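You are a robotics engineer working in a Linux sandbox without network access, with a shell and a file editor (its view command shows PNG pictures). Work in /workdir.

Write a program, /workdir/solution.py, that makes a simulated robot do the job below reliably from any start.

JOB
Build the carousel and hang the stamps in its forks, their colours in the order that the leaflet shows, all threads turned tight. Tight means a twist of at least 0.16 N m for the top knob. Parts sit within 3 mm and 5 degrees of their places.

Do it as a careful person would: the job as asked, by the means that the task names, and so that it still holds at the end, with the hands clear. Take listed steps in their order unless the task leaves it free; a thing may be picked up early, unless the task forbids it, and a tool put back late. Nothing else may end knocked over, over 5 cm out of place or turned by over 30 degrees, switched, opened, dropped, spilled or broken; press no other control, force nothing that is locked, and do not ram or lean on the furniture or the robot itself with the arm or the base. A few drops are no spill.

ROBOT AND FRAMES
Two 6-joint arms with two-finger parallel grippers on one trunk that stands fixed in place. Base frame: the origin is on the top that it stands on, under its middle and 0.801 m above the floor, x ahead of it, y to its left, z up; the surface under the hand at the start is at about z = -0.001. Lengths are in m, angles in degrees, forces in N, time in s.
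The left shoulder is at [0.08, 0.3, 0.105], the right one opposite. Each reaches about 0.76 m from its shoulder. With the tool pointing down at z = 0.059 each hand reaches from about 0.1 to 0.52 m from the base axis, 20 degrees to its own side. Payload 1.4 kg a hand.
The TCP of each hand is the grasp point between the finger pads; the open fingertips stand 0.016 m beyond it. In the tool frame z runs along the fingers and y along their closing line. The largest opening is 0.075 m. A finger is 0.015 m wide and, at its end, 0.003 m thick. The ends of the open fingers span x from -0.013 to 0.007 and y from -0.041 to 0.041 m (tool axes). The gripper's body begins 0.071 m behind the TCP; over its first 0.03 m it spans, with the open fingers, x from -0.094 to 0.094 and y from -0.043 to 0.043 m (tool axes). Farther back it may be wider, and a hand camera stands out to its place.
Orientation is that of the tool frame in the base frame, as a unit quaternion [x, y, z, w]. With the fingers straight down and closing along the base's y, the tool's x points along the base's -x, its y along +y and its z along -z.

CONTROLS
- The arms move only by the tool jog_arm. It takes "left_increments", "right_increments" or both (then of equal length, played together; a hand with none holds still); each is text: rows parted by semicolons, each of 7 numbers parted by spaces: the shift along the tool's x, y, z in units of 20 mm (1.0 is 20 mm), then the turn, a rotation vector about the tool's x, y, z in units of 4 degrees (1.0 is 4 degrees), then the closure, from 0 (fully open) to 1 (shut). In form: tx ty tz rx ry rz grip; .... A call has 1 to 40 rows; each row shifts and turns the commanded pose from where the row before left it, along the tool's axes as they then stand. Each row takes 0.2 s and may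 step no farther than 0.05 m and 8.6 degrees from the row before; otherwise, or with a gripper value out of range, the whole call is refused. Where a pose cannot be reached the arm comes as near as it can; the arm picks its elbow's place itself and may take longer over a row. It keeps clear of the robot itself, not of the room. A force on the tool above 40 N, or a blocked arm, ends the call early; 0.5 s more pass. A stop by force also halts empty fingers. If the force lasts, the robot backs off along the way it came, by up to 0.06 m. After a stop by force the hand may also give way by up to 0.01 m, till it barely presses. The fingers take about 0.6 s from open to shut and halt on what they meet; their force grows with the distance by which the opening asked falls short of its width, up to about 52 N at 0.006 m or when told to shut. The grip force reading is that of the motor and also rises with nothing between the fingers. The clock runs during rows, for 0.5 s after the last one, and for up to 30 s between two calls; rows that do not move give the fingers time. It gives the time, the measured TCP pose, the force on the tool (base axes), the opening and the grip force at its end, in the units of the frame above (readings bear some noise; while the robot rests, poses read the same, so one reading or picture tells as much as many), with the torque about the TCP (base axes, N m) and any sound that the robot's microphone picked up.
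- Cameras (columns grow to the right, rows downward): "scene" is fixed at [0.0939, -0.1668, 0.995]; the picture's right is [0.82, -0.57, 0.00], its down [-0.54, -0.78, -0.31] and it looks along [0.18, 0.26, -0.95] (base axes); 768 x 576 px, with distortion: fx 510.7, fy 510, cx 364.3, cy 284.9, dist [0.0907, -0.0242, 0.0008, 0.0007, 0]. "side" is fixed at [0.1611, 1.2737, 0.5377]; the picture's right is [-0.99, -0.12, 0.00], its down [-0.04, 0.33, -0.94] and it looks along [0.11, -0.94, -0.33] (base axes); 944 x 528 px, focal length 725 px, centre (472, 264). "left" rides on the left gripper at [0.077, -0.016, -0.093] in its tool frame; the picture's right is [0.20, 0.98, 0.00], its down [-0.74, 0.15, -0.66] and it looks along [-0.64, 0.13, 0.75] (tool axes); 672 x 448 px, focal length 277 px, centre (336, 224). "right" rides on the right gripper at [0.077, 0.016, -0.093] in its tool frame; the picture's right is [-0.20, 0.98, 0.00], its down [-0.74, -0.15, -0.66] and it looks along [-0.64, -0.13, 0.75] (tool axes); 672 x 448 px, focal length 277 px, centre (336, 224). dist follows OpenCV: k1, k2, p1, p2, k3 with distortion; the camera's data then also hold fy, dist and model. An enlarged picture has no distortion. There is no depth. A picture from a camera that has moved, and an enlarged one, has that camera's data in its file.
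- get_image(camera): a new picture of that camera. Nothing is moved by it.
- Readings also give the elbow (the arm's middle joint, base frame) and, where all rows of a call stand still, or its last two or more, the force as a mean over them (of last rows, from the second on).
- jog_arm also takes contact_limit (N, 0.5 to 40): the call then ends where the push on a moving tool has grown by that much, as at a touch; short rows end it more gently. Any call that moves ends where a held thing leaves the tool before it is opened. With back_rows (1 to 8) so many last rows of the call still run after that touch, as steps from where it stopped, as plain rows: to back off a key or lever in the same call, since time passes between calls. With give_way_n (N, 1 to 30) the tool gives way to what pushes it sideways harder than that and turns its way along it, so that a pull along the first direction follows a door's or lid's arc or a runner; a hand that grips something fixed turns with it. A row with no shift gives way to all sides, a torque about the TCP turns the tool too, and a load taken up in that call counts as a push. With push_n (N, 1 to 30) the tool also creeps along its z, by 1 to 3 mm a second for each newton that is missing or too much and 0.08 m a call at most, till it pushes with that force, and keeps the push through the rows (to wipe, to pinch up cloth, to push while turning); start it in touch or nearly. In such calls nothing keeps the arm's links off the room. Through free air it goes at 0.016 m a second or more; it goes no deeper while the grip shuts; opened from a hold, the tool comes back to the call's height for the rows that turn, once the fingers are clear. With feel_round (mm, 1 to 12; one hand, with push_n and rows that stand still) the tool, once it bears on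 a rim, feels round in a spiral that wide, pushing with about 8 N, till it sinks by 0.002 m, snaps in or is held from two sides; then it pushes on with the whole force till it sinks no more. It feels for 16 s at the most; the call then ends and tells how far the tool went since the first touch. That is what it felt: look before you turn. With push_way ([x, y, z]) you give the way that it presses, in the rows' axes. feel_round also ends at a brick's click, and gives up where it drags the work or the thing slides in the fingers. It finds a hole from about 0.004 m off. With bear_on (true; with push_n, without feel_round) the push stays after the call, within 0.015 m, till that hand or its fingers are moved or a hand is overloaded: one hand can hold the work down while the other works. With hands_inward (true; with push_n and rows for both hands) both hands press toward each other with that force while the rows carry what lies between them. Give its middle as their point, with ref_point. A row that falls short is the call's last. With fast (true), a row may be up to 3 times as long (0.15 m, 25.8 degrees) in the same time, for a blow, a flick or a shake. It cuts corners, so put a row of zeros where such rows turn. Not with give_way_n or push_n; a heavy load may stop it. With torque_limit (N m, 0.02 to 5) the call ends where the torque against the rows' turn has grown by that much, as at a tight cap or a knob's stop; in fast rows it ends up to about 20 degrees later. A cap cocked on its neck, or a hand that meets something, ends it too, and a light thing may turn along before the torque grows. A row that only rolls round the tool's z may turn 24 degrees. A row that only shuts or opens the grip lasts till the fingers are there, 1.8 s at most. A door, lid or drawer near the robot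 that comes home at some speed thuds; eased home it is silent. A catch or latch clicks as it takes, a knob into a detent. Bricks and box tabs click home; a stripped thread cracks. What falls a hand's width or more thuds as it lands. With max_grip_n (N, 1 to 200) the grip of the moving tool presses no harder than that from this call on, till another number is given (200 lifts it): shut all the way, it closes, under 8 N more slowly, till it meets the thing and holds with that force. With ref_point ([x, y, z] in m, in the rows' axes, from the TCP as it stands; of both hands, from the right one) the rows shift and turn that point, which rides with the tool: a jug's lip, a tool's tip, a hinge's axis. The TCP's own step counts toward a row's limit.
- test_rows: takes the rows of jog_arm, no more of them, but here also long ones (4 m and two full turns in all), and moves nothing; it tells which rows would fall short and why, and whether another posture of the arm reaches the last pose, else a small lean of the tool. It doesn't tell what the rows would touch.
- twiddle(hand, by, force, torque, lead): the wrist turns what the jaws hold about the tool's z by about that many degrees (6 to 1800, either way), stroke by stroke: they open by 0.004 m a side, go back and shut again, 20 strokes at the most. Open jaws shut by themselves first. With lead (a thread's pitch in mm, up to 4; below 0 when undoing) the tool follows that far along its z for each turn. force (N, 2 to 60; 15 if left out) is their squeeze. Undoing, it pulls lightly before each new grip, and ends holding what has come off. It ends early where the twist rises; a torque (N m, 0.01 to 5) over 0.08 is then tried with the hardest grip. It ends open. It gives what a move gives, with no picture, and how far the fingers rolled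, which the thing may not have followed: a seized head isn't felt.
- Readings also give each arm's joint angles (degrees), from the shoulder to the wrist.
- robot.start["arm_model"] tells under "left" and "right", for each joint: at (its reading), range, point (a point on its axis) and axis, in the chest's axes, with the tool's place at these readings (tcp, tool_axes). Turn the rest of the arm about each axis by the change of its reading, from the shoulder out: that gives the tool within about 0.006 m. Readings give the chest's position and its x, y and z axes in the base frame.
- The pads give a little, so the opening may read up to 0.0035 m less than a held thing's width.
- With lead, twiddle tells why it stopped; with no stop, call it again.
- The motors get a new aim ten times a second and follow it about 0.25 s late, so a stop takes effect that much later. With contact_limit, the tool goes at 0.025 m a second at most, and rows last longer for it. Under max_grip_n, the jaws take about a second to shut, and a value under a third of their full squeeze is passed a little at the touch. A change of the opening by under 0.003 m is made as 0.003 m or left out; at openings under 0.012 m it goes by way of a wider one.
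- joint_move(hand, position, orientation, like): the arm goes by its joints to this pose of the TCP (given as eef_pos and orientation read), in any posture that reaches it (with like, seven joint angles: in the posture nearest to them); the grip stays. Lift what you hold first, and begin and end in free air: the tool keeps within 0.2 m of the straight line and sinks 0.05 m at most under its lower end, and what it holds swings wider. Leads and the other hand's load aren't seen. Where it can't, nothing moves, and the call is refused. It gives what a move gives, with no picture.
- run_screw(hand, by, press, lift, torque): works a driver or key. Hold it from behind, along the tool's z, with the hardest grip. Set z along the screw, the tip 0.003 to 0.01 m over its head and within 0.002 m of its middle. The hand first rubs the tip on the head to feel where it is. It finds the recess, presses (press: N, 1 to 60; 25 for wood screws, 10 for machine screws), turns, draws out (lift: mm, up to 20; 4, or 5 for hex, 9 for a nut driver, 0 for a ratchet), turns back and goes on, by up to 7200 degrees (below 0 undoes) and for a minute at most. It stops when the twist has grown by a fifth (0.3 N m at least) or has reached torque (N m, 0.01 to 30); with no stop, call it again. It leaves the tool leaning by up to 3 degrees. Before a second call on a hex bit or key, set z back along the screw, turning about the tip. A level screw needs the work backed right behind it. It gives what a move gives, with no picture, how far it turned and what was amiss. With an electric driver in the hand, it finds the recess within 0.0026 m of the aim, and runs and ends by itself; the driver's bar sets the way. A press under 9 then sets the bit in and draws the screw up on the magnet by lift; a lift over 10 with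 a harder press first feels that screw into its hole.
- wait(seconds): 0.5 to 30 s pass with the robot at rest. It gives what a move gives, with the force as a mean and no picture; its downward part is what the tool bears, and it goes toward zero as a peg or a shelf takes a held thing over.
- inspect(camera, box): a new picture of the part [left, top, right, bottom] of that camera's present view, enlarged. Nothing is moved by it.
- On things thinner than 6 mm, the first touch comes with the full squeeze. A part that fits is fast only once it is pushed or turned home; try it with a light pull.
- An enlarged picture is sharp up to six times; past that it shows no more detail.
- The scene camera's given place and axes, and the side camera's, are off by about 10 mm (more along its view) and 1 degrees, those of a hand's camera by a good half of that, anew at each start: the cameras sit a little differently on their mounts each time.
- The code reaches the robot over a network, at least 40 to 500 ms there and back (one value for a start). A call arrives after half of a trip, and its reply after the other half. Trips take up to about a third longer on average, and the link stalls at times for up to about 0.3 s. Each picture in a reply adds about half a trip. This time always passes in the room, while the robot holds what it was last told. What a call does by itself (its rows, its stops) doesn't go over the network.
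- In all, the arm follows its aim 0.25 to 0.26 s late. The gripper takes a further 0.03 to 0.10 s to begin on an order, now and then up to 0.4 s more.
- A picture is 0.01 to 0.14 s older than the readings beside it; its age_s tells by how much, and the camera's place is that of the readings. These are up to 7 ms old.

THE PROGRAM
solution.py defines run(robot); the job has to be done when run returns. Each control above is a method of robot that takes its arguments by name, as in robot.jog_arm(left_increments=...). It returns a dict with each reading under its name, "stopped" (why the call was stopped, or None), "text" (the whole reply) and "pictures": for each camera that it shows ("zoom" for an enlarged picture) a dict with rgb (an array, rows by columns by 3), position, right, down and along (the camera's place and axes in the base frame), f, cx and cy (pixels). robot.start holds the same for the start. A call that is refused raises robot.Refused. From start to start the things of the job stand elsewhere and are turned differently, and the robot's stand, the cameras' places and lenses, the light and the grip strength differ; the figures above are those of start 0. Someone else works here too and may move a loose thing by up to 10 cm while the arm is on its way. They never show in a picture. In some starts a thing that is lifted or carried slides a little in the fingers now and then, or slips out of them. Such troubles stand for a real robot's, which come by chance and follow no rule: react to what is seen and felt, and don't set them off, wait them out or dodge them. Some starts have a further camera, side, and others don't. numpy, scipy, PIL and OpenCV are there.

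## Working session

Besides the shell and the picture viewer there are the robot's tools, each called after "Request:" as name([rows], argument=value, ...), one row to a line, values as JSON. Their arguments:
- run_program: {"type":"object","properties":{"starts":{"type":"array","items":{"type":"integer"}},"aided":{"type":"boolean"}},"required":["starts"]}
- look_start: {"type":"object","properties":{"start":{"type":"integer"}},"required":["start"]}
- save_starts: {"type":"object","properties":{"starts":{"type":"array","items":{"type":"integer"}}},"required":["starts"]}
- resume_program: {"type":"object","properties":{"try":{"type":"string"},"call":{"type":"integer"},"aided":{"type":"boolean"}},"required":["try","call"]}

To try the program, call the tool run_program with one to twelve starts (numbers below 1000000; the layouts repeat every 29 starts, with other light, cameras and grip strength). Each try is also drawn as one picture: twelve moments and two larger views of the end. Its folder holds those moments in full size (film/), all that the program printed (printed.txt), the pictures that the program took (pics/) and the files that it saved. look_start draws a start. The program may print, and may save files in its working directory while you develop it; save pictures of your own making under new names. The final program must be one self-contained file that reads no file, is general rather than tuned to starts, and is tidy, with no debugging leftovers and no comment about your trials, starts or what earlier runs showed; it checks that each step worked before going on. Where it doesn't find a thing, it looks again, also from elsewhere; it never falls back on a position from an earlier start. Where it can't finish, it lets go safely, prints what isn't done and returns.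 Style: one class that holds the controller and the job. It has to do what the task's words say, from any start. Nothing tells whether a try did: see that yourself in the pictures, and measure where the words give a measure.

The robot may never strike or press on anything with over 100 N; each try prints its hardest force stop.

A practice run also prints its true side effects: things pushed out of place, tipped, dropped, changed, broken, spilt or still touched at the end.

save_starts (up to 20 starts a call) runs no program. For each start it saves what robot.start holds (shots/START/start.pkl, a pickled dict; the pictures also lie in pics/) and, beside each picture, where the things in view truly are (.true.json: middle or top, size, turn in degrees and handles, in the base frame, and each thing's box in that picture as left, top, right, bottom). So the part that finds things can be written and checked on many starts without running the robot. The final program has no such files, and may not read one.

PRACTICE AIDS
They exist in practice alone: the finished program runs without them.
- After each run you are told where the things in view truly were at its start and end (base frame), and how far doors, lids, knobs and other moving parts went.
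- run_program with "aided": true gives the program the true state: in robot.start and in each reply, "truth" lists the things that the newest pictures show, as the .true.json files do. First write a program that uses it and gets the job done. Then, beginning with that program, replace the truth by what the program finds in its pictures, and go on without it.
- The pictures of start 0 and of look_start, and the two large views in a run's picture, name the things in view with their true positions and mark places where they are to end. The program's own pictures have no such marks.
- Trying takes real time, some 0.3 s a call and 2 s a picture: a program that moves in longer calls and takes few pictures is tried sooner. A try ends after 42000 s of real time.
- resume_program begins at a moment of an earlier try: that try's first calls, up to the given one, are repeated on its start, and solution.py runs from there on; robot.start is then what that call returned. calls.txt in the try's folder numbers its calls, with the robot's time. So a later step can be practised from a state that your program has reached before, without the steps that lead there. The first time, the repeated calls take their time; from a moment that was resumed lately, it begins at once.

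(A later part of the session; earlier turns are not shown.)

View /workdir/dev/m1.png

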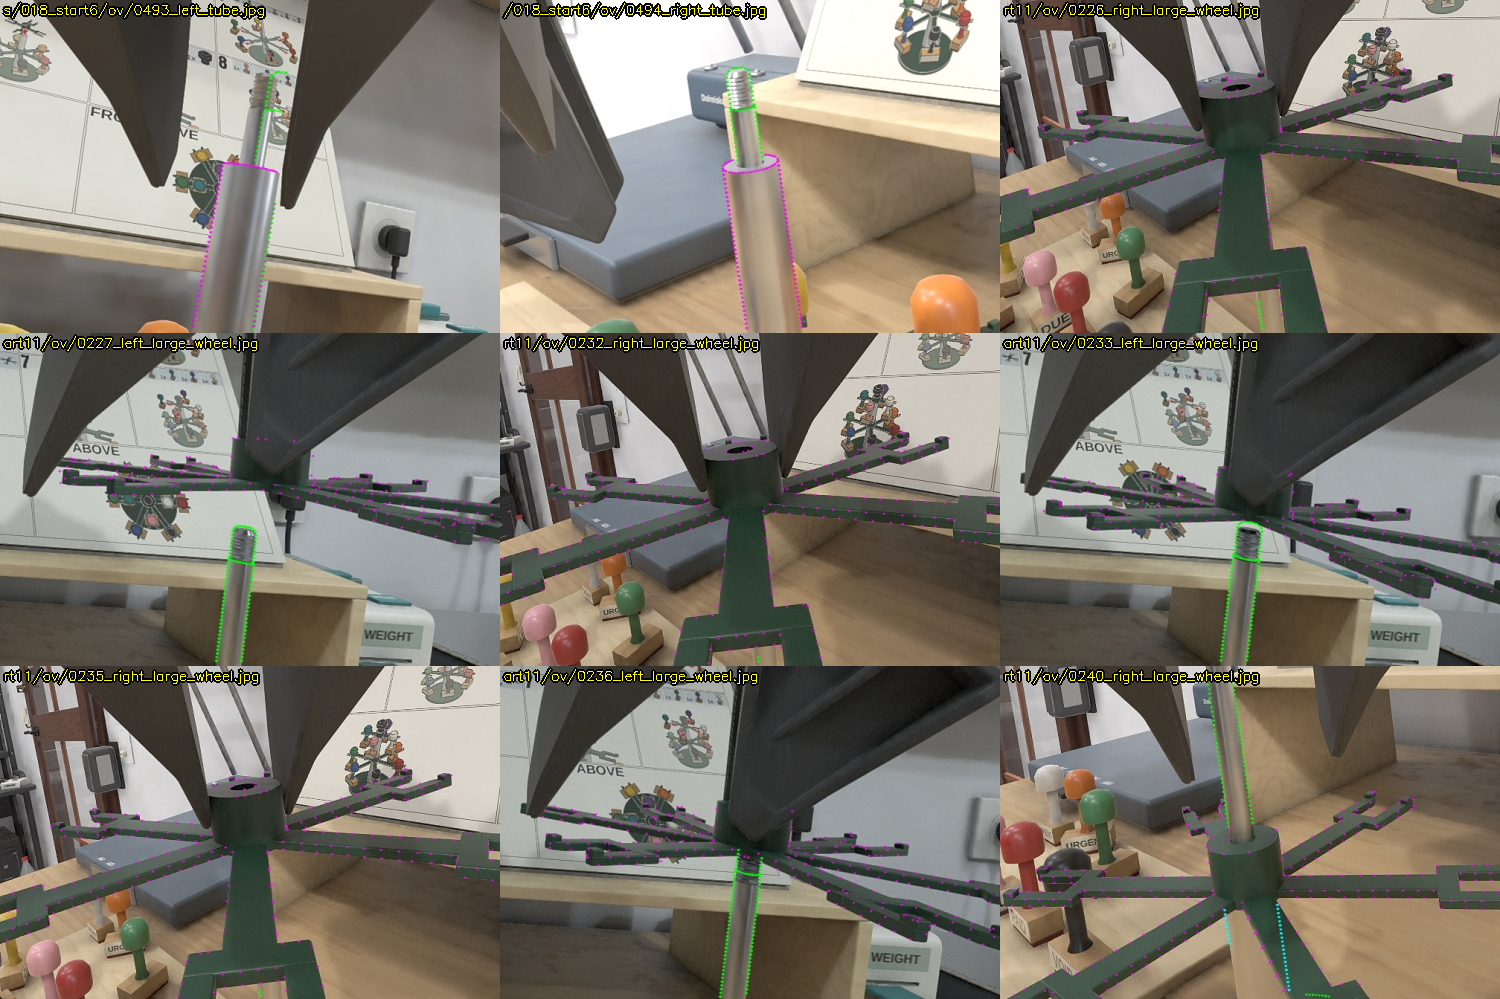

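```bash
cd /workdir && ls && ls dev src && wc -l src/* && cat dev/fake.py
```

```text
__pycache__
dev
pics
runs
shots
solution.py
src
start0
dev:
F
L
R
S
align.py
build.sh
caltest.py
dims.py
e1.py
e10.py
e11.py
e2.py
e3.py
e4.py
e5.py
e6.py
e7.py
e8.py
e9.py
ed.py
fake.py
fh.pkl
fiterr.py
harness.py
jl.py
lag.py
lib.py
m1.png
m2.png
m_s.png
m_w.png
mont.py
off.py
rect.py
regress.py
sfm.py
src_017
src_018
summ.py
tsurvey.py

src:
00_head.py
10_shapes.py
20_vision.py
22_search.py
25_calib.py
30_motion.py
40_sense.py
50_handle.py
60_job.py
   288 src/00_head.py
   161 src/10_shapes.py
   173 src/20_vision.py
   254 src/22_search.py
   128 src/25_calib.py
   287 src/30_motion.py
   225 src/40_sense.py
   468 src/50_handle.py
   173 src/60_job.py
  2157 total
exec(open('/workdir/dev/off.py').read())
import json,traceback
def truth_of(st):
    out=[]
    for cam in ('scene','left','right','side'):
        for f in glob.glob(f'/workdir/shots/{st}/pics/*{cam}.true.json'):
            t=json.load(open(f))
            for x in (t if isinstance(t,list) else t.get('things',t)):
                if 'centre' in x and not any(x['centre']==y['centre'] for y in out): x.setdefault('tilt',0); x.setdefault('yaw',0); out.append(x)
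    return out
FIX=pickle.load(open('/workdir/runs/007_start0/mark_survey.pkl','rb'))[0]['fixtures']
CAPS=np.array([[2,13,-2,-85,34,-67,19],[-1,-21,-6,-86,-33,-60,16],[-45,-39,-90,-17,30,-82,32],[71,7,-118,96,22,-98,8],[-44,0,-100,-44,0,-190,35],[57,-362,24,58,-227,15,49],[67,-303,16,60,-300,102,61],[15,17,6,-57,-3,222,26],[7,-16,7,-6,3,68,39]],float)
def sdcap(p,c):
    a,b,r=c[:3],c[3:6],c[6]; t=np.clip(((p-a)@(b-a))/((b-a)@(b-a)),0,1); return norm(p-a-t[...,None]*(b-a),axis=-1)-r
class FR:
    class Refused(Exception): pass
class Fake(CarouselBuilder):
    verbose=False
    def __init__(s,st):
        r=FR(); r.start=pickle.load(open(f'/workdir/shots/{st}/start.pkl','rb')); super().__init__(r)
    def joints(s,h): return s.arms[h].aim if h in s.arms else posture(h,70,*WAYPOINTS[0])
    def width(s,h): return GRIPS[s.load(h).kind].width if s.load(h) else s.arms[h].opening
    def holds(s,h,t): return True
    def play(s,h,postures,stride=0.035,**k):
        for p in postures:
            if joint_margin(p)<0: s.note('!range')
            s.dist+=travel(s.arms[h].aim,p); s.arms[h].aim=np.array(p)
        return True
    def measure(s,cams,thing,parts,*a): return [t for t in [thing]+parts if t]
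    def take_stock(s): s.park()
    def confirm_on_rod(s,c,t): t.doubtful=False
    def test(s,h,P):
        if len(P)>1: return ''
        T=arm_frames('right',np.array(P[0]))[0][-1]; G,B=CAPS[:5],CAPS[5:]
        Q=np.linspace(G[:,:3],G[:,3:6],6,axis=1)@T[:3,:3].T+T[:3,3]*1000
        return 'no clear posture' if min((sdcap(Q,b).min(-1)-G[:,6]).min() for b in B)<3 else ''
    def look(s,cam,point,radius):
        v=view_of(s.robot.start['pictures']['scene'],s.camera_pose('scene')); v.distance=1.0; v.tensor=np.zeros(v.rgb.shape,np.float32); return v
    def screw_down(s):
        h,t,f=s.best_stroke(); s.note(f'screw:{h[0]}{t}/{f[0]-f[-1]:.0f}'); s.rest(OTHER[h]); s.go(h,s.joints_for(h,s.at_knob(f[0],t,0.03))); s.glide(h,s.at_knob(f[0],t)); s.glide(h,s.at_knob(f[0],t,0.03)); s.tight=True; s.put_on_rod(s.part('knob'),s.stack_height())
    def note(s,x):
        s.notes.append(x)
        if s.verbose: print(x)
    def pick(s,p,*a):
        b=p.goal.pose@inv(p.grasp)
        s.note((f'~{p.goal.spin}' if a else '')+f'{p.thing.name.split()[0][:3]}:{p.hand[0]}{p.cost:.0f}'+(f'[{wrap(bearing(p.tool[:3,1])-90):.0f}>{wrap(bearing(b[:3,1])-90):.0f}/{180-lean(b):.0f}]' if s.verbose or lean(s.pose_of(p.thing))>30 else ''))
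        super().pick(p,*a)
    def set_aside(s,t,f=False):
        r=super().set_aside(t,f)
        if r: s.note(f'ASIDE{(s.pose_of(t)[:2,3]*1000).round()}{lean(t.pose):.0f}')
        if r: t.pose=shift(-apply(t.pose,shape_of(t.kind).cloud)[:,2].min()*UP)@t.pose
        return r
def make(st):
    R=[r for r in sorted(glob.glob('/workdir/runs/*_start*')) if int(r.split('start')[1])%29==st and int(r.split('/')[-1][:3])>=18 and glob.glob(r+'/mark_0[01]*.pkl')]
    if R:
        b=load_mark(R[-1].split('/')[-1],int(open(R[-1]+'/marks.txt').read().split()[0]),Fake); b.notes.append('real')
        for h in SIDE: b.arms[h].aim=parked(h)
        return b
    b=Fake(st); b.notes=[]; b.dist=0; tr=truth_of(st); names=list(STAMP_PAINTS); si=0
    z0=next(t for t in tr if t['name']=='carousel foot')['foot_top_z'][0]
    b.order={'large wheel':names[:6],'small wheel':names[6:]}; b.floor,b.caution=PEGS,0
    for t in tr:
        k=kind_of_truth(t)
        if not k: continue
        p={'tube':'steel','knob':'black'}.get(k,'bottle green')
        if 'stamp' in k: p=names[si]; si+=1
        th=b.foot if k=='foot' else b.new_thing(k,p)
        th.pose=shift(-z0*UP)@truth_pose(t)
        if k=='foot': th.pose=shift(th.pose[:3,3])
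        if t['tilt']>20: lay(th,t['centre'],t['yaw'],0)
    yaw=bearing(b.part('large wheel').pose[:3,3]-b.part('small wheel').pose[:3,3])-90
    Mv=shift(b.foot.pose[:3,3])@turn(UP,np.clip(yaw,-10,10)+8)@shift((-0.373,-0.0999,0))
    b.fixtures=FIX[:4]+[p@inv(Mv) for p in FIX[4:]]
    if not any(t.kind=='knob' for t in b.things): b.new_thing('knob','black').pose=shift((0.2,0.2,0))
    return b
def lay(th,c,yaw,i):
    r=turn(UP,yaw)@turn(*KINDS[th.kind].falls[i]); sh=shape_of(th.kind)
    th.pose=shift(np.r_[np.array(c[:2])-apply(r,sh.middle)[:2],-apply(r,sh.cloud)[:,2].min()])@r
def drive(b,until=None):
    b.unchecked=b.loose()
    for _ in range(70):
        try:
            if (until and until(b)) or not b.act(): return True
        except RuntimeError as e: b.note(f'ERR({e})'); return False
        if sum(n.startswith('ASIDE') for n in b.notes)>4: return False
    return False
if __name__=='__main__' and sys.argv[0].endswith('fake.py'):
    for st in map(int,sys.argv[1:]):
        t0=time.time(); b=make(st); ok=drive(b); print(st,len(b.things),ok,f'{time.time()-t0:.0f}s',' '.join(b.notes),flush=True)
def why(b,hand,joints,obstacles,opening=None,load=None):
    frames=b.frames(hand,joints)
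    if opening is None: opening=GRIPS[load.kind].width if load else b.arms[hand].opening
    balls=gripper_balls(hand,opening)
    if load:
        pts=apply(load.pose,shape_of(load.kind).cloud[::7]); balls=np.vstack([balls,np.c_[pts,np.zeros(len(pts))]])
    near,far=link_balls(frames); loc=np.vstack([far*0,balls]); balls=np.vstack([far,moved_balls(frames[-1],balls)]); c,r=balls[:,:3],balls[:,3]
    own=(cdist(c,near[:,:3])-near[:,3]).min(1)-0.005; own[:len(far)]=1
    D=dict(own=own,things=obstacles.tree.query(c)[0],arm=(cdist(c,obstacles.balls[:,:3])-obstacles.balls[:,3]).min(1)-0.01,fix=distance_to(b.fixtures,c),floor=c[:,2]-np.where(r>0,*obstacles.floors))
    return {k:(round(1000*(v-r).min()),int((v-r).argmin()),(loc[(v-r).argmin(),:3]*1000).round().tolist()) for k,v in D.items() if (v-r).min()<0.025}
def whypick(b,t,n=3):
    print(t.name,(apply(b.pose_of(t),GRIPS[t.kind].height*UP)*1000).round(),'axis',round(bearing(b.pose_of(t)[:3,2])),'foot',(b.foot.pose[:2,3]*1000).round())
    for hand in SIDE:
        o=b.obstacles(hand,[t],True); R=[]
        for c,tool,g in b.grasps(t):
            J=[b.joints_for(hand,p) for p in picking_path(tool)]
            m=min(map(joint_margin,J))
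            if m<0: continue
            gaps=[b.clearance(hand,j,o,GRIPS[t.kind].width+SPREAD) for j in J]
            R.append((min(min(gaps)*1000,m*1.0),wrap(bearing(tool[:3,1])-90),tool,m,gaps,J))
        for r in sorted(R,key=lambda r:-r[0])[:n]:
            k=int(np.argmin(r[4])); tool=r[2]
            print('  ',hand,'facing %.0f tilt %.0f margin %.0f'%(r[1],np.degrees(np.arcsin(-tool[2,0])),r[3]),(np.array(r[4])*1000).round(),r[5][k].round(),why(b,hand,r[5][k],o,GRIPS[t.kind].width+SPREAD))
```

```bash
cd /workdir && cat src/00_head.py src/10_shapes.py
```

```text
"""Build the stamp carousel and hang the stamps in the order that the leaflet shows.

The program calibrates its cameras and arms against each other, finds the parts
with the scene camera, reads the leaflet and then takes the leaflet's steps in
order. Every grasp and every fit is guided and checked by matching the parts'
outlines in the pictures of the two hand cameras.

Lengths are in metres and angles in degrees; the shapes are drawn in millimetres.
A pose is a 4 x 4 matrix in the base frame.
"""
import re
from collections import Counter
from contextlib import contextmanager, suppress
from functools import lru_cache, partial
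from itertools import combinations, product
from types import SimpleNamespace as Record

import cv2
import numpy as np
from numpy.linalg import inv, norm
from scipy.optimize import linear_sum_assignment
from scipy.sparse.csgraph import dijkstra
from scipy.spatial import ConvexHull, cKDTree
from scipy.spatial.distance import cdist
from scipy.spatial.transform import Rotation

MM = 0.001
X, Y, UP = np.eye(3)

# The robot.
SIDE = {"left": 1, "right": -1}
OTHER = {"left": "right", "right": "left"}
JOINT_RANGE = np.array([[-148, 148], [-88, 118], [28, 175], [-88, 88], [2, 178], [-118, 118]])
UPPER_ARM, FOREARM, FOREARM_BEND, WRIST = 0.264, 0.2523, 13.76, 0.0741
TOOL_SIDE, TOOL_LENGTH = 0.044, 0.1663
STIFFNESS = np.array([5, 5, 5, 0.24, 0.24, 0.24])  # N m for each degree
FULL_OPENING, IDLE_OPENING, SPREAD, RELEASE = 0.075, 0.046, 0.016, 0.009
FINGERTIPS = np.array([0.002, 0, 0.012])
SCENE_DOUBT = [0.012] * 3 + [1] * 3
HAND_DOUBT = [0.006] * 3 + [0.6] * 3 + [1, 1, 1, 3, 3, 3] + [0.004] * 3 + [0.3] * 3
JOINT_PLAY = [0.07, 0.07, 0.07, 0.12, 0.12, 0.2]
VIEW_DOUBT = [0.0015] * 3 + [0.25] * 3
PARKING = (125, 80)
MARGIN, FINGER_LEEWAY = 0.015, 0.004
WAYPOINTS = ((0.2, 0.2, 25), (0.24, 0.3, 48), (0.3, 0.34, 62))

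# The kit.
BOARD, PEGS = 0.008, 0.026
BOSS, SHOULDER, ROD_TOP = 0.022, 0.194, 0.207
TUBE, HUB, PLATE = 0.068, 0.018, 0.0026
UNDER_HEAD = 0.0484
PITCH, TIGHT = 0.00125, 0.16
PARTS = [("large wheel", "bottle green"), ("small wheel", "bottle green"), ("tube", "steel"),
         ("tube", "steel"), ("knob", "black")]
STACK = {"tube": TUBE, "large wheel": HUB, "small wheel": HUB, "knob": 0}
STEPS = (["tube", "large wheel"] + ["large stamp"] * 6 + ["tube", "small wheel", "knob"]
         + ["small stamp"] * 4)
FORKS = {"large wheel": 6, "small wheel": 4}
FORK_RADIUS = {"large wheel": 0.072, "small wheel": 0.041}
STAMP_PAINTS = {"red": (165, 56, 48), "orange": (205, 112, 48), "yellow": (208, 172, 56),
                "green": (70, 122, 72), "blue": (60, 90, 142), "black": (48, 45, 43),
                "white": (212, 204, 198), "purple": (100, 72, 124), "teal": (62, 130, 130),
                "pink": (210, 142, 152)}
PAINTS = {**STAMP_PAINTS, "bottle green": (45, 62, 48), "steel": (140, 138, 138),
          "bore": (40, 33, 26)}
GREYS = ("black", "white", "steel")
WOOD, PAPER = (180, 150, 112), (215, 212, 196)

# For each kind of thing: the turn after which it looks the same, the height and radius of the
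# spot by which it is first noticed, and the ways in which it lies when it has fallen over.
KINDS = {
    "foot": Record(period=0, spot=0.012, radius=0.05, sure=0.6, falls=[]),
    "tube": Record(period=0, spot=0.065, radius=0.008, sure=0.55, falls=[(X, 90)]),
    "knob": Record(period=0, spot=0.022, radius=0.015, sure=0.62, falls=[(X, 71), (X, 90), (X, 180)]),
    "large wheel": Record(period=60, spot=0.009, radius=0.045, sure=0.55, falls=[(X, 180)]),
    "small wheel": Record(period=90, spot=0.009, radius=0.045, sure=0.55, falls=[(X, 180)]),
    "large stamp": Record(period=180, spot=0.057, radius=0.012, sure=0.5, falls=[(X, 88), (Y, 100)]),
    "small stamp": Record(period=180, spot=0.057, radius=0.012, sure=0.5, falls=[(X, 88), (Y, 92.5)]),
}

# How each kind is held: the height on it and its width there, the place of that point in the
# tool's frame, and the tool's tilts, the best first.
STEEP = (14, 0, -14)
GRIPS = {
    "tube": Record(height=0.057, width=0.018, point=(0, 0, 0.004), tilts=(57, 50, 42, 28, *STEEP)),
    "knob": Record(height=0.023, width=0.0296, point=(-0.001, 0, 0.004), tilts=(40, 30, 47, *STEEP)),
    "large wheel": Record(height=0.0145, width=0.024, point=(0.001, 0, 0.007), tilts=(42, 35, 28, *STEEP)),
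    "small wheel": Record(height=0.0145, width=0.024, point=(0.001, 0, 0.007), tilts=(35, 42, 28, *STEEP)),
    "large stamp": Record(height=0.0595, width=0.024, point=(0, 0, 0.008), tilts=(28, 38, 48, *STEEP)),
    "small stamp": Record(height=0.0595, width=0.024, point=(0, 0, 0.008), tilts=(38, 28, 48, *STEEP)),
}
LYING_TILTS = (-27, 40, -23, 32, -14, 14, 0)
LYING_TURNS = (0, 12, -12, 24, -24, 36, -36, 48, -48)
WIGGLES = ((-0.5, 0), (-1.5, 0), (-0.5, 1), (-0.5, -1), (0.7, 0), (-1.5, 1.5), (-1.5, -1.5), (-2.5, 0))
RAISED, SEATED = 0.009, -0.001
PATIENCE = 16

# The pictures.
FAINT_EDGE, EDGE_DOUBT = 0.025, 0.00015
DIRECTIONS = 12
SEEN = 0.42
DEPTHS = (0, -0.006, 0.006)
MATCH_DOUBT = [0.0001] * 3 + [0.1] * 3
PLAY_ON_ROD = [0.0002] * 3 + [1, 1, 100]
RESTING = [0.006] * 3 + [0.7, 0.7, 6]


# ---------------------------------------------------------------------- poses

def unit(v):
    v = np.asarray(v, float)
    return v / np.maximum(norm(v, axis=-1, keepdims=True), 1e-12)


def wrap(angle, period=360):
    return (angle + period / 2) % period - period / 2


def bearing(v):
    return np.degrees(np.arctan2(v[1], v[0]))


def heading(angle):
    return np.array([np.cos(np.radians(angle)), np.sin(np.radians(angle)), 0])


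def shift(v):
    pose = np.eye(4)
    pose[:3, 3] = v
    return pose


def turn(axis, angle, about=(0, 0, 0)):
    """A turn about an axis through a point."""
    pose = np.eye(4)
    pose[:3, :3] = cv2.Rodrigues(unit(axis) * np.radians(angle))[0]
    pose[:3, 3] = about - pose[:3, :3] @ about
    return pose


def apply(pose, points):
    return np.asarray(points) @ pose[:3, :3].T + pose[:3, 3]


def nudge(pose, step):
    """The pose shifted by step[:3] and turned on the spot by the rotation vector step[3:]."""
    return shift(step[:3]) @ turn(step[3:], norm(step[3:]), pose[:3, 3]) @ pose


def offset(pose, goal):
    """The step by which nudge takes the pose to the goal."""
    spin = Rotation.from_matrix(goal[:3, :3] @ pose[:3, :3].T).as_rotvec(degrees=True)
    return np.r_[goal[:3, 3] - pose[:3, 3], spin]


def leverage(arm):
    """The matrix that turns a small step of a body into that of a point so far from it."""
    matrix = np.eye(6)
    matrix[:3, 3:] = np.radians(np.cross(np.eye(3), arm)).T
    return matrix


def lean(pose):
    return np.degrees(np.arccos(np.clip(pose[2, 2], -1, 1)))


def is_lying(pose):
    return 40 < lean(pose) < 140


def upright(pose):
    """The pose turned by the shortest way till its z points up."""
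    return turn(np.cross(pose[:3, 2], UP), lean(pose), pose[:3, 3]) @ pose


def tool_pose(point, facing, tilt, roll=0):
    """The tool at a point, facing a bearing, its fingers raised by tilt from straight down."""
    return shift(point) @ turn(UP, facing) @ turn(Y, 180 - tilt) @ turn(UP, roll)


def withdrawn(tool, back, up):
    """The tool, or each of an array of tools, moved level against the way it faces, and up."""
    moved = tool.copy()
    moved[..., :3, 3] += back * unit(np.cross(UP, tool[..., :3, 1])) + up * UP
    return moved


def obliqueness(tools, entries):
    """The cost of tools that do not face the way in from a level entry, and so see it badly."""
    ways = unit(entries * (1, 1, 0))
    aslant = norm(ways, axis=-1) - (unit(np.cross(UP, tools[..., :3, 1])) * ways).sum(-1)
    return np.where(aslant < 1.2, 4 * aslant + 10 * aslant ** 2, np.inf)


def table_goal(pose, way_out=(0.01, 0.04)):
    return Record(pose=pose, cost=0, spin=0, entry=0.04 * UP, exit=way_out)


def picking_path(tool):
    """The tool's poses for a grasp: hovering over all that stands, before the thing and at it."""
    before = tool @ shift(-0.024 * UP)
    return [shift(np.clip(0.14 - before[2, 3], 0.01, 0.06) * UP) @ before, before, tool]


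# ----------------------------------------------------------------- kinematics

def arm_base(hand):
    return np.array([0.06, 0.3 * SIDE[hand], 0.105])


def arm_frames(hand, joints):
    """The frame at each joint, with the tool's pose last, and the joints' axes."""
    side, pose, frames, axes = SIDE[hand], shift(arm_base(hand)), [], []
    links = [(-side * UP, 0.02 * X), (Y, UPPER_ARM * UP),
             (Y, apply(turn(Y, -FOREARM_BEND), FOREARM * UP)), (Y, WRIST * UP),
             (-side * X, 0 * X), (-side * UP, TOOL_SIDE * X + TOOL_LENGTH * UP)]
    for (axis, link), angle in zip(links, joints - np.array([0, 0, 0, 0, 90, 0])):
        pose = pose @ turn(axis, angle)
        frames.append(pose)
        axes.append(pose[:3, :3] @ axis)
        pose = pose @ shift(link)
    return np.array(frames + [pose]), np.array(axes)


def arm_joints(hand, pose):
    """The six joint angles that bring the tool to a pose, or to each of an array of poses."""
    side = SIDE[hand]
    wrist = (shift(-arm_base(hand)) @ pose @ (-TOOL_SIDE, 0, -TOOL_LENGTH, 1)).T
    swing = np.arctan2(wrist[1], wrist[0])
    x, y, up = np.swapaxes(pose.T[:3, :3], 0, 1)
    out, left = x * np.cos(swing) + y * np.sin(swing), y * np.cos(swing) - x * np.sin(swing)
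    pitch, yaw = np.arctan2(out[2], -up[2]), np.arcsin(np.clip(left[2], -1, 1))
    reach = np.hypot(wrist[0], wrist[1]) - 0.02 - WRIST * np.sin(pitch)
    height = wrist[2] + WRIST * np.cos(pitch)
    fold = (reach ** 2 + height ** 2 - UPPER_ARM ** 2 - FOREARM ** 2) / (2 * UPPER_ARM * FOREARM)
    bend = np.arccos(np.clip(fold, -1, 1))
    shoulder = np.arctan2(reach, height) - np.arctan2(FOREARM * np.sin(bend),
                                                      UPPER_ARM + FOREARM * np.cos(bend))
    elbow = bend + np.radians(FOREARM_BEND)
    back = -out * np.cos(pitch) - up * np.sin(pitch)
    return wrap(np.degrees([-side * swing, shoulder, elbow, np.pi - pitch - shoulder - elbow,
                            np.pi / 2 + side * yaw, side * np.arctan2(back[1], back[0])])).T


def joint_margin(joints):
    return np.minimum(joints - JOINT_RANGE[:, 0], JOINT_RANGE[:, 1] - joints).min(-1)


def strain(joints, leeway=0):
    """How awkward a posture is; without bound where it is out of the joints' range."""
    margin = joint_margin(joints) + leeway
    terms = [np.maximum(joints[..., 1] - 15, 0) / 25, (joints[..., 4] - 90) / 60, joints[..., 5] / 100,
             np.maximum(14 - margin, 0) / 6]
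    return np.where(margin > 5, np.square(terms).sum(0), np.inf)


def posture(hand, outward, reach, height, tilt):
    """The joints with the arm swung outward by an angle and the tool so far out, up and tilted."""
    way = outward * SIDE[hand]
    place = arm_base(hand) * (1, 1, 0) + reach * heading(way) + height * UP
    return arm_joints(hand, tool_pose(place, way, tilt))


def parked(hand, outward=PARKING[0]):
    return posture(hand, outward, 0.33, 0.22, 28)


def pressing(hand, joints, force):
    """The aim at which the soft joints stay in a posture and press straight down with a force."""
    frames, axes = arm_frames(hand, joints)
    return joints - force * np.cross(axes, frames[-1, :3, 3] - frames[:6, :3, 3])[:, 2] / STIFFNESS


def travel(start, end):
    """About how far the hand moves from one posture to another."""
    return norm(np.radians(end - start) * (0.35, 0.4, 0.35, 0.25, 0.17, 0.12), axis=-1)


def steps_through(hand, postures):
    """The tool's steps, each in its own axes, from posture to posture."""
    poses = [arm_frames(hand, joints)[0][-1] for joints in postures]
    return np.array([offset(np.eye(4), inv(a) @ b) for a, b in zip(poses, poses[1:])])


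def increments(hand, steps, opening):
    """The steps as the argument that jog_arm and test_rows take."""
    rows = [(*step[:3] / 0.02, *step[3:] / 4, 1 - opening / FULL_OPENING) for step in steps]
    return {hand + "_increments": "; ".join(" ".join(f"{value:.5f}" for value in row) for row in rows)}


# --------------------------------------------------------------------- shapes

def lathe(*profile, sides=32):
    """The corners of a round solid, from pairs of radius and height."""
    ring = np.array([heading(angle) for angle in np.arange(sides) * 360 / sides])
    return np.vstack([radius * ring + height * UP for radius, height in profile])


def prism(corners, low, high):
    return np.array([(x, y, z) for x, y in corners for z in (low, high)], float)


def block(xs, ys, zs):
    return np.array(list(product(xs, ys, zs)), float)


def wheel_solids(name):
    yield lathe((12, 0), (12, 18)), True
    yield lathe((4.3, 17), (4.3, 18.15)), False
    r = FORK_RADIUS[name] / MM
    fork = [block((9, r - 11), (-5, 5), (0.3, 2.6)), block((r - 12, r - 5.7), (-11, 11), (0.3, 2.6))]
    tine = prism([(r - 7, 5.5), (r + 12, 5.5), (r + 16, 9.5), (r + 16, 11), (r - 7, 11)], 0.3, 2.6)
    lip = block((r + 12, r + 16), (8, 11), (2, 4.6))
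    fork += [part * (1, side, 1) for part in (tine, lip) for side in (1, -1)]
    for index, corners in product(range(FORKS[name]), fork):
        yield apply(turn(UP, index * 360 / FORKS[name]), corners), True


def solids_of(kind):
    """The convex solids of a kind of body, and whether each has its colour.

    The kinds 1 and -1 are the two fingers. The sheen is all that shows of a lying tube, whose
    flanks mirror the work top. The sweep is the room that the finished carousel takes.
    """
    if kind in FORKS:
        return list(wheel_solids(kind))
    if kind == "foot":
        return [(lathe((60, 0), (60, 6), (20, 15), sides=64), True),
                (lathe((20, 14.5), (12, 22)), True),
                (lathe((4, 20), (4, 194.3)), False),
                (lathe((3.75, 194), (3.75, 205.6), (2.5, 207)), False)]
    if kind == "sweep":
        return [(lathe((90, 40), (90, 112), (55, 200), (15, 228)), False)]
    if kind in ("tube", "sheen"):
        radius = 9 if kind == "tube" else 6.4
        return [(lathe((radius, 0), (radius, 68)), True), (lathe((4.3, -0.15), (4.3, 68.15)), False)]
    if kind == "knob":
        return [(lathe((9, 0), (9, 15)), True),
                (lathe((9.3, 14.3), (14.8, 17), (14.8, 28), (9, 33)), True)]
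    if kind in (1, -1):
        return finger_solids(kind, 0)
    if kind == "open jaws":
        return finger_solids(1, 37.5) + finger_solids(-1, 37.5)
    if kind == "palm":
        return [(block((-92, 5), (-43, 43), (-92, -61)), False),
                (lathe((29, -200), (29, -90), sides=12) - 44 * X, False)]
    half = {"large stamp": 19.9, "small stamp": 13.9}[kind]
    return [(block((1 - half, half - 1), (-9, 9), (0, 4)), False),
            (block((-half, half), (-9.9, 9.9), (3, 17)), False),
            (lathe((6.5, 17.15), (4.5, 21.7), sides=20), True),
            (lathe((4.5, 20), (4.5, 49), sides=20), True),
            (lathe((11.2, 48.4), (11.9, 52.7), (11.9, 62), (8.5, 66.8), (4.5, 68), sides=24), True)]


def finger_solids(side, gap):
    """One finger in the tool's frame, its pad so far from the middle."""
    tip = [(-4, 0, 13.7), (6.9, 0, 13.7), (-4, 2.2, 13.7), (6.9, 2.2, 13.7)]
    knuckle = [(-32.6, 0.7, -14.3), (6.7, 0.7, -14.3), (-32.6, 7, -14.3), (6.7, 7.5, -14.3)]
    middle = [(-46, 1, -26), (6.6, 1, -26), (-46, 11, -26), (6.6, 12, -26)]
    root = [(-93, 1.5, -42), (-93, 12, -42), (-93, 1.5, -62), (-93, 24, -62),
            (6.4, 1.8, -62), (6.4, 24, -54), (6.4, 24, -62)]
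    return [((corners + gap * Y) * (1, side, 1), False)
            for corners in (tip + knuckle, knuckle + middle, middle + root)]


def hull_edges(hull):
    """Short pieces of a solid's edges: middle, run and the normals of the two faces."""
    pieces = []
    for face, corner in product(range(len(hull.simplices)), range(3)):
        other = hull.neighbors[face, corner]
        normals = hull.equations[[face, other], :3]
        if other > face and normals[0] @ normals[1] < 0.99999:
            start, end = hull.points[np.delete(hull.simplices[face], corner)]
            count = int(np.ceil(norm(end - start) / (1.5 * MM)))
            run = (end - start) / count
            pieces += [(start + run * (k + 0.5), run, *normals) for k in range(count)]
    return np.array(pieces)


def hull_skin(hull):
    """Points spread over a solid's faces, with their normals."""
    faces = hull.points[hull.simplices]
    areas = norm(np.cross(faces[:, 1] - faces[:, 0], faces[:, 2] - faces[:, 0]), axis=1) / 2
    chosen = spread_over(areas, int(areas.sum() / (2 * MM) ** 2) + 1)
    mix = np.random.default_rng(0).dirichlet((1, 1, 1), len(chosen))
    return np.stack([(faces[chosen] * mix[:, :, None]).sum(1), hull.equations[chosen, :3]], 1)


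def spread_over(weights, count):
    """So many indices, each as often as its weight asks."""
    total = np.cumsum(weights)
    return np.searchsorted(total, (np.arange(count) + 0.5) * total[-1] / count)


def thinned(points, spacing):
    return points[np.unique(np.round(points / spacing), axis=0, return_index=True)[1]]


@lru_cache(maxsize=None)
def shape_of(kind):
    """The solids, edges, painted skin and point cloud of a kind of body."""
    drawn = solids_of(kind)
    hulls = [ConvexHull(corners * MM) for corners, _ in drawn]
    solids = [Record(planes=np.unique(hull.equations.round(6), axis=0), middle=hull.points.mean(0),
                     size=norm(hull.points - hull.points.mean(0), axis=1).max()) for hull in hulls]

    def exposed(samples, own):
        for solid in solids:
            if solid is not own:
                depth = (samples[:, 0] @ solid.planes[:, :3].T + solid.planes[:, 3]).max(1)
                samples = samples[depth > 0.1 * MM]
        return samples

    edges = np.vstack([exposed(hull_edges(hull), own) for hull, own in zip(hulls, solids)])
    skins = [exposed(hull_skin(hull), own) for hull, own in zip(hulls, solids)]
    skin = np.vstack(skins)
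    painted = np.repeat([coloured for _, coloured in drawn], [len(part) for part in skins])
    cloud = thinned(np.vstack([edges[:, 0], skin[:, 0]]), 3 * MM)
    middle = (cloud.min(0) + cloud.max(0)) / 2
    return Record(solids=solids, edges=edges, skin=skin[painted], cloud=cloud, middle=middle,
                  size=norm(cloud - middle, axis=1).max(),
                  sharp=(edges[:, 2] * edges[:, 3]).sum(1) < 0.5)


def span(kind, grasp):
    """How far apart the fingers have to be to pass a thing that lies so in the tool's frame."""
    x, y, z = apply(grasp, shape_of(kind).cloud).T
    return 2 * np.abs(y[(z < 0.014) & (x < 0.009) & (x > z - 0.02)]).max()


def gripper_bodies(tool, opening):
    """The palm and the fingers, as pairs of kind and pose."""
    return [("palm", tool)] + [(side, tool @ shift(side * opening / 2 * Y)) for side in (1, -1)]


def hidden(points, eye, kind, pose, margin):
    """Which of the points a body, grown by the margin, hides from the eye."""
    points, eye = apply(inv(pose), points), apply(inv(pose), eye)
    rays, covered = unit(points - eye), np.zeros(len(points), bool)
    for solid in shape_of(kind).solids:
        way = solid.middle - eye
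        near = ~covered & (way @ way - (rays @ way) ** 2 < (solid.size + abs(margin)) ** 2)
        if near.any():
            here = points[near] @ solid.planes[:, :3].T + solid.planes[:, 3] - margin
            there = solid.planes[:, :3] @ eye + solid.planes[:, 3] - margin
            crossing = here / (here - there + 1e-15)
            covered[near] = (np.where(here > there, crossing, 0).max(1)
                             < np.where(here < there, crossing, 1).min(1))
    return covered
```

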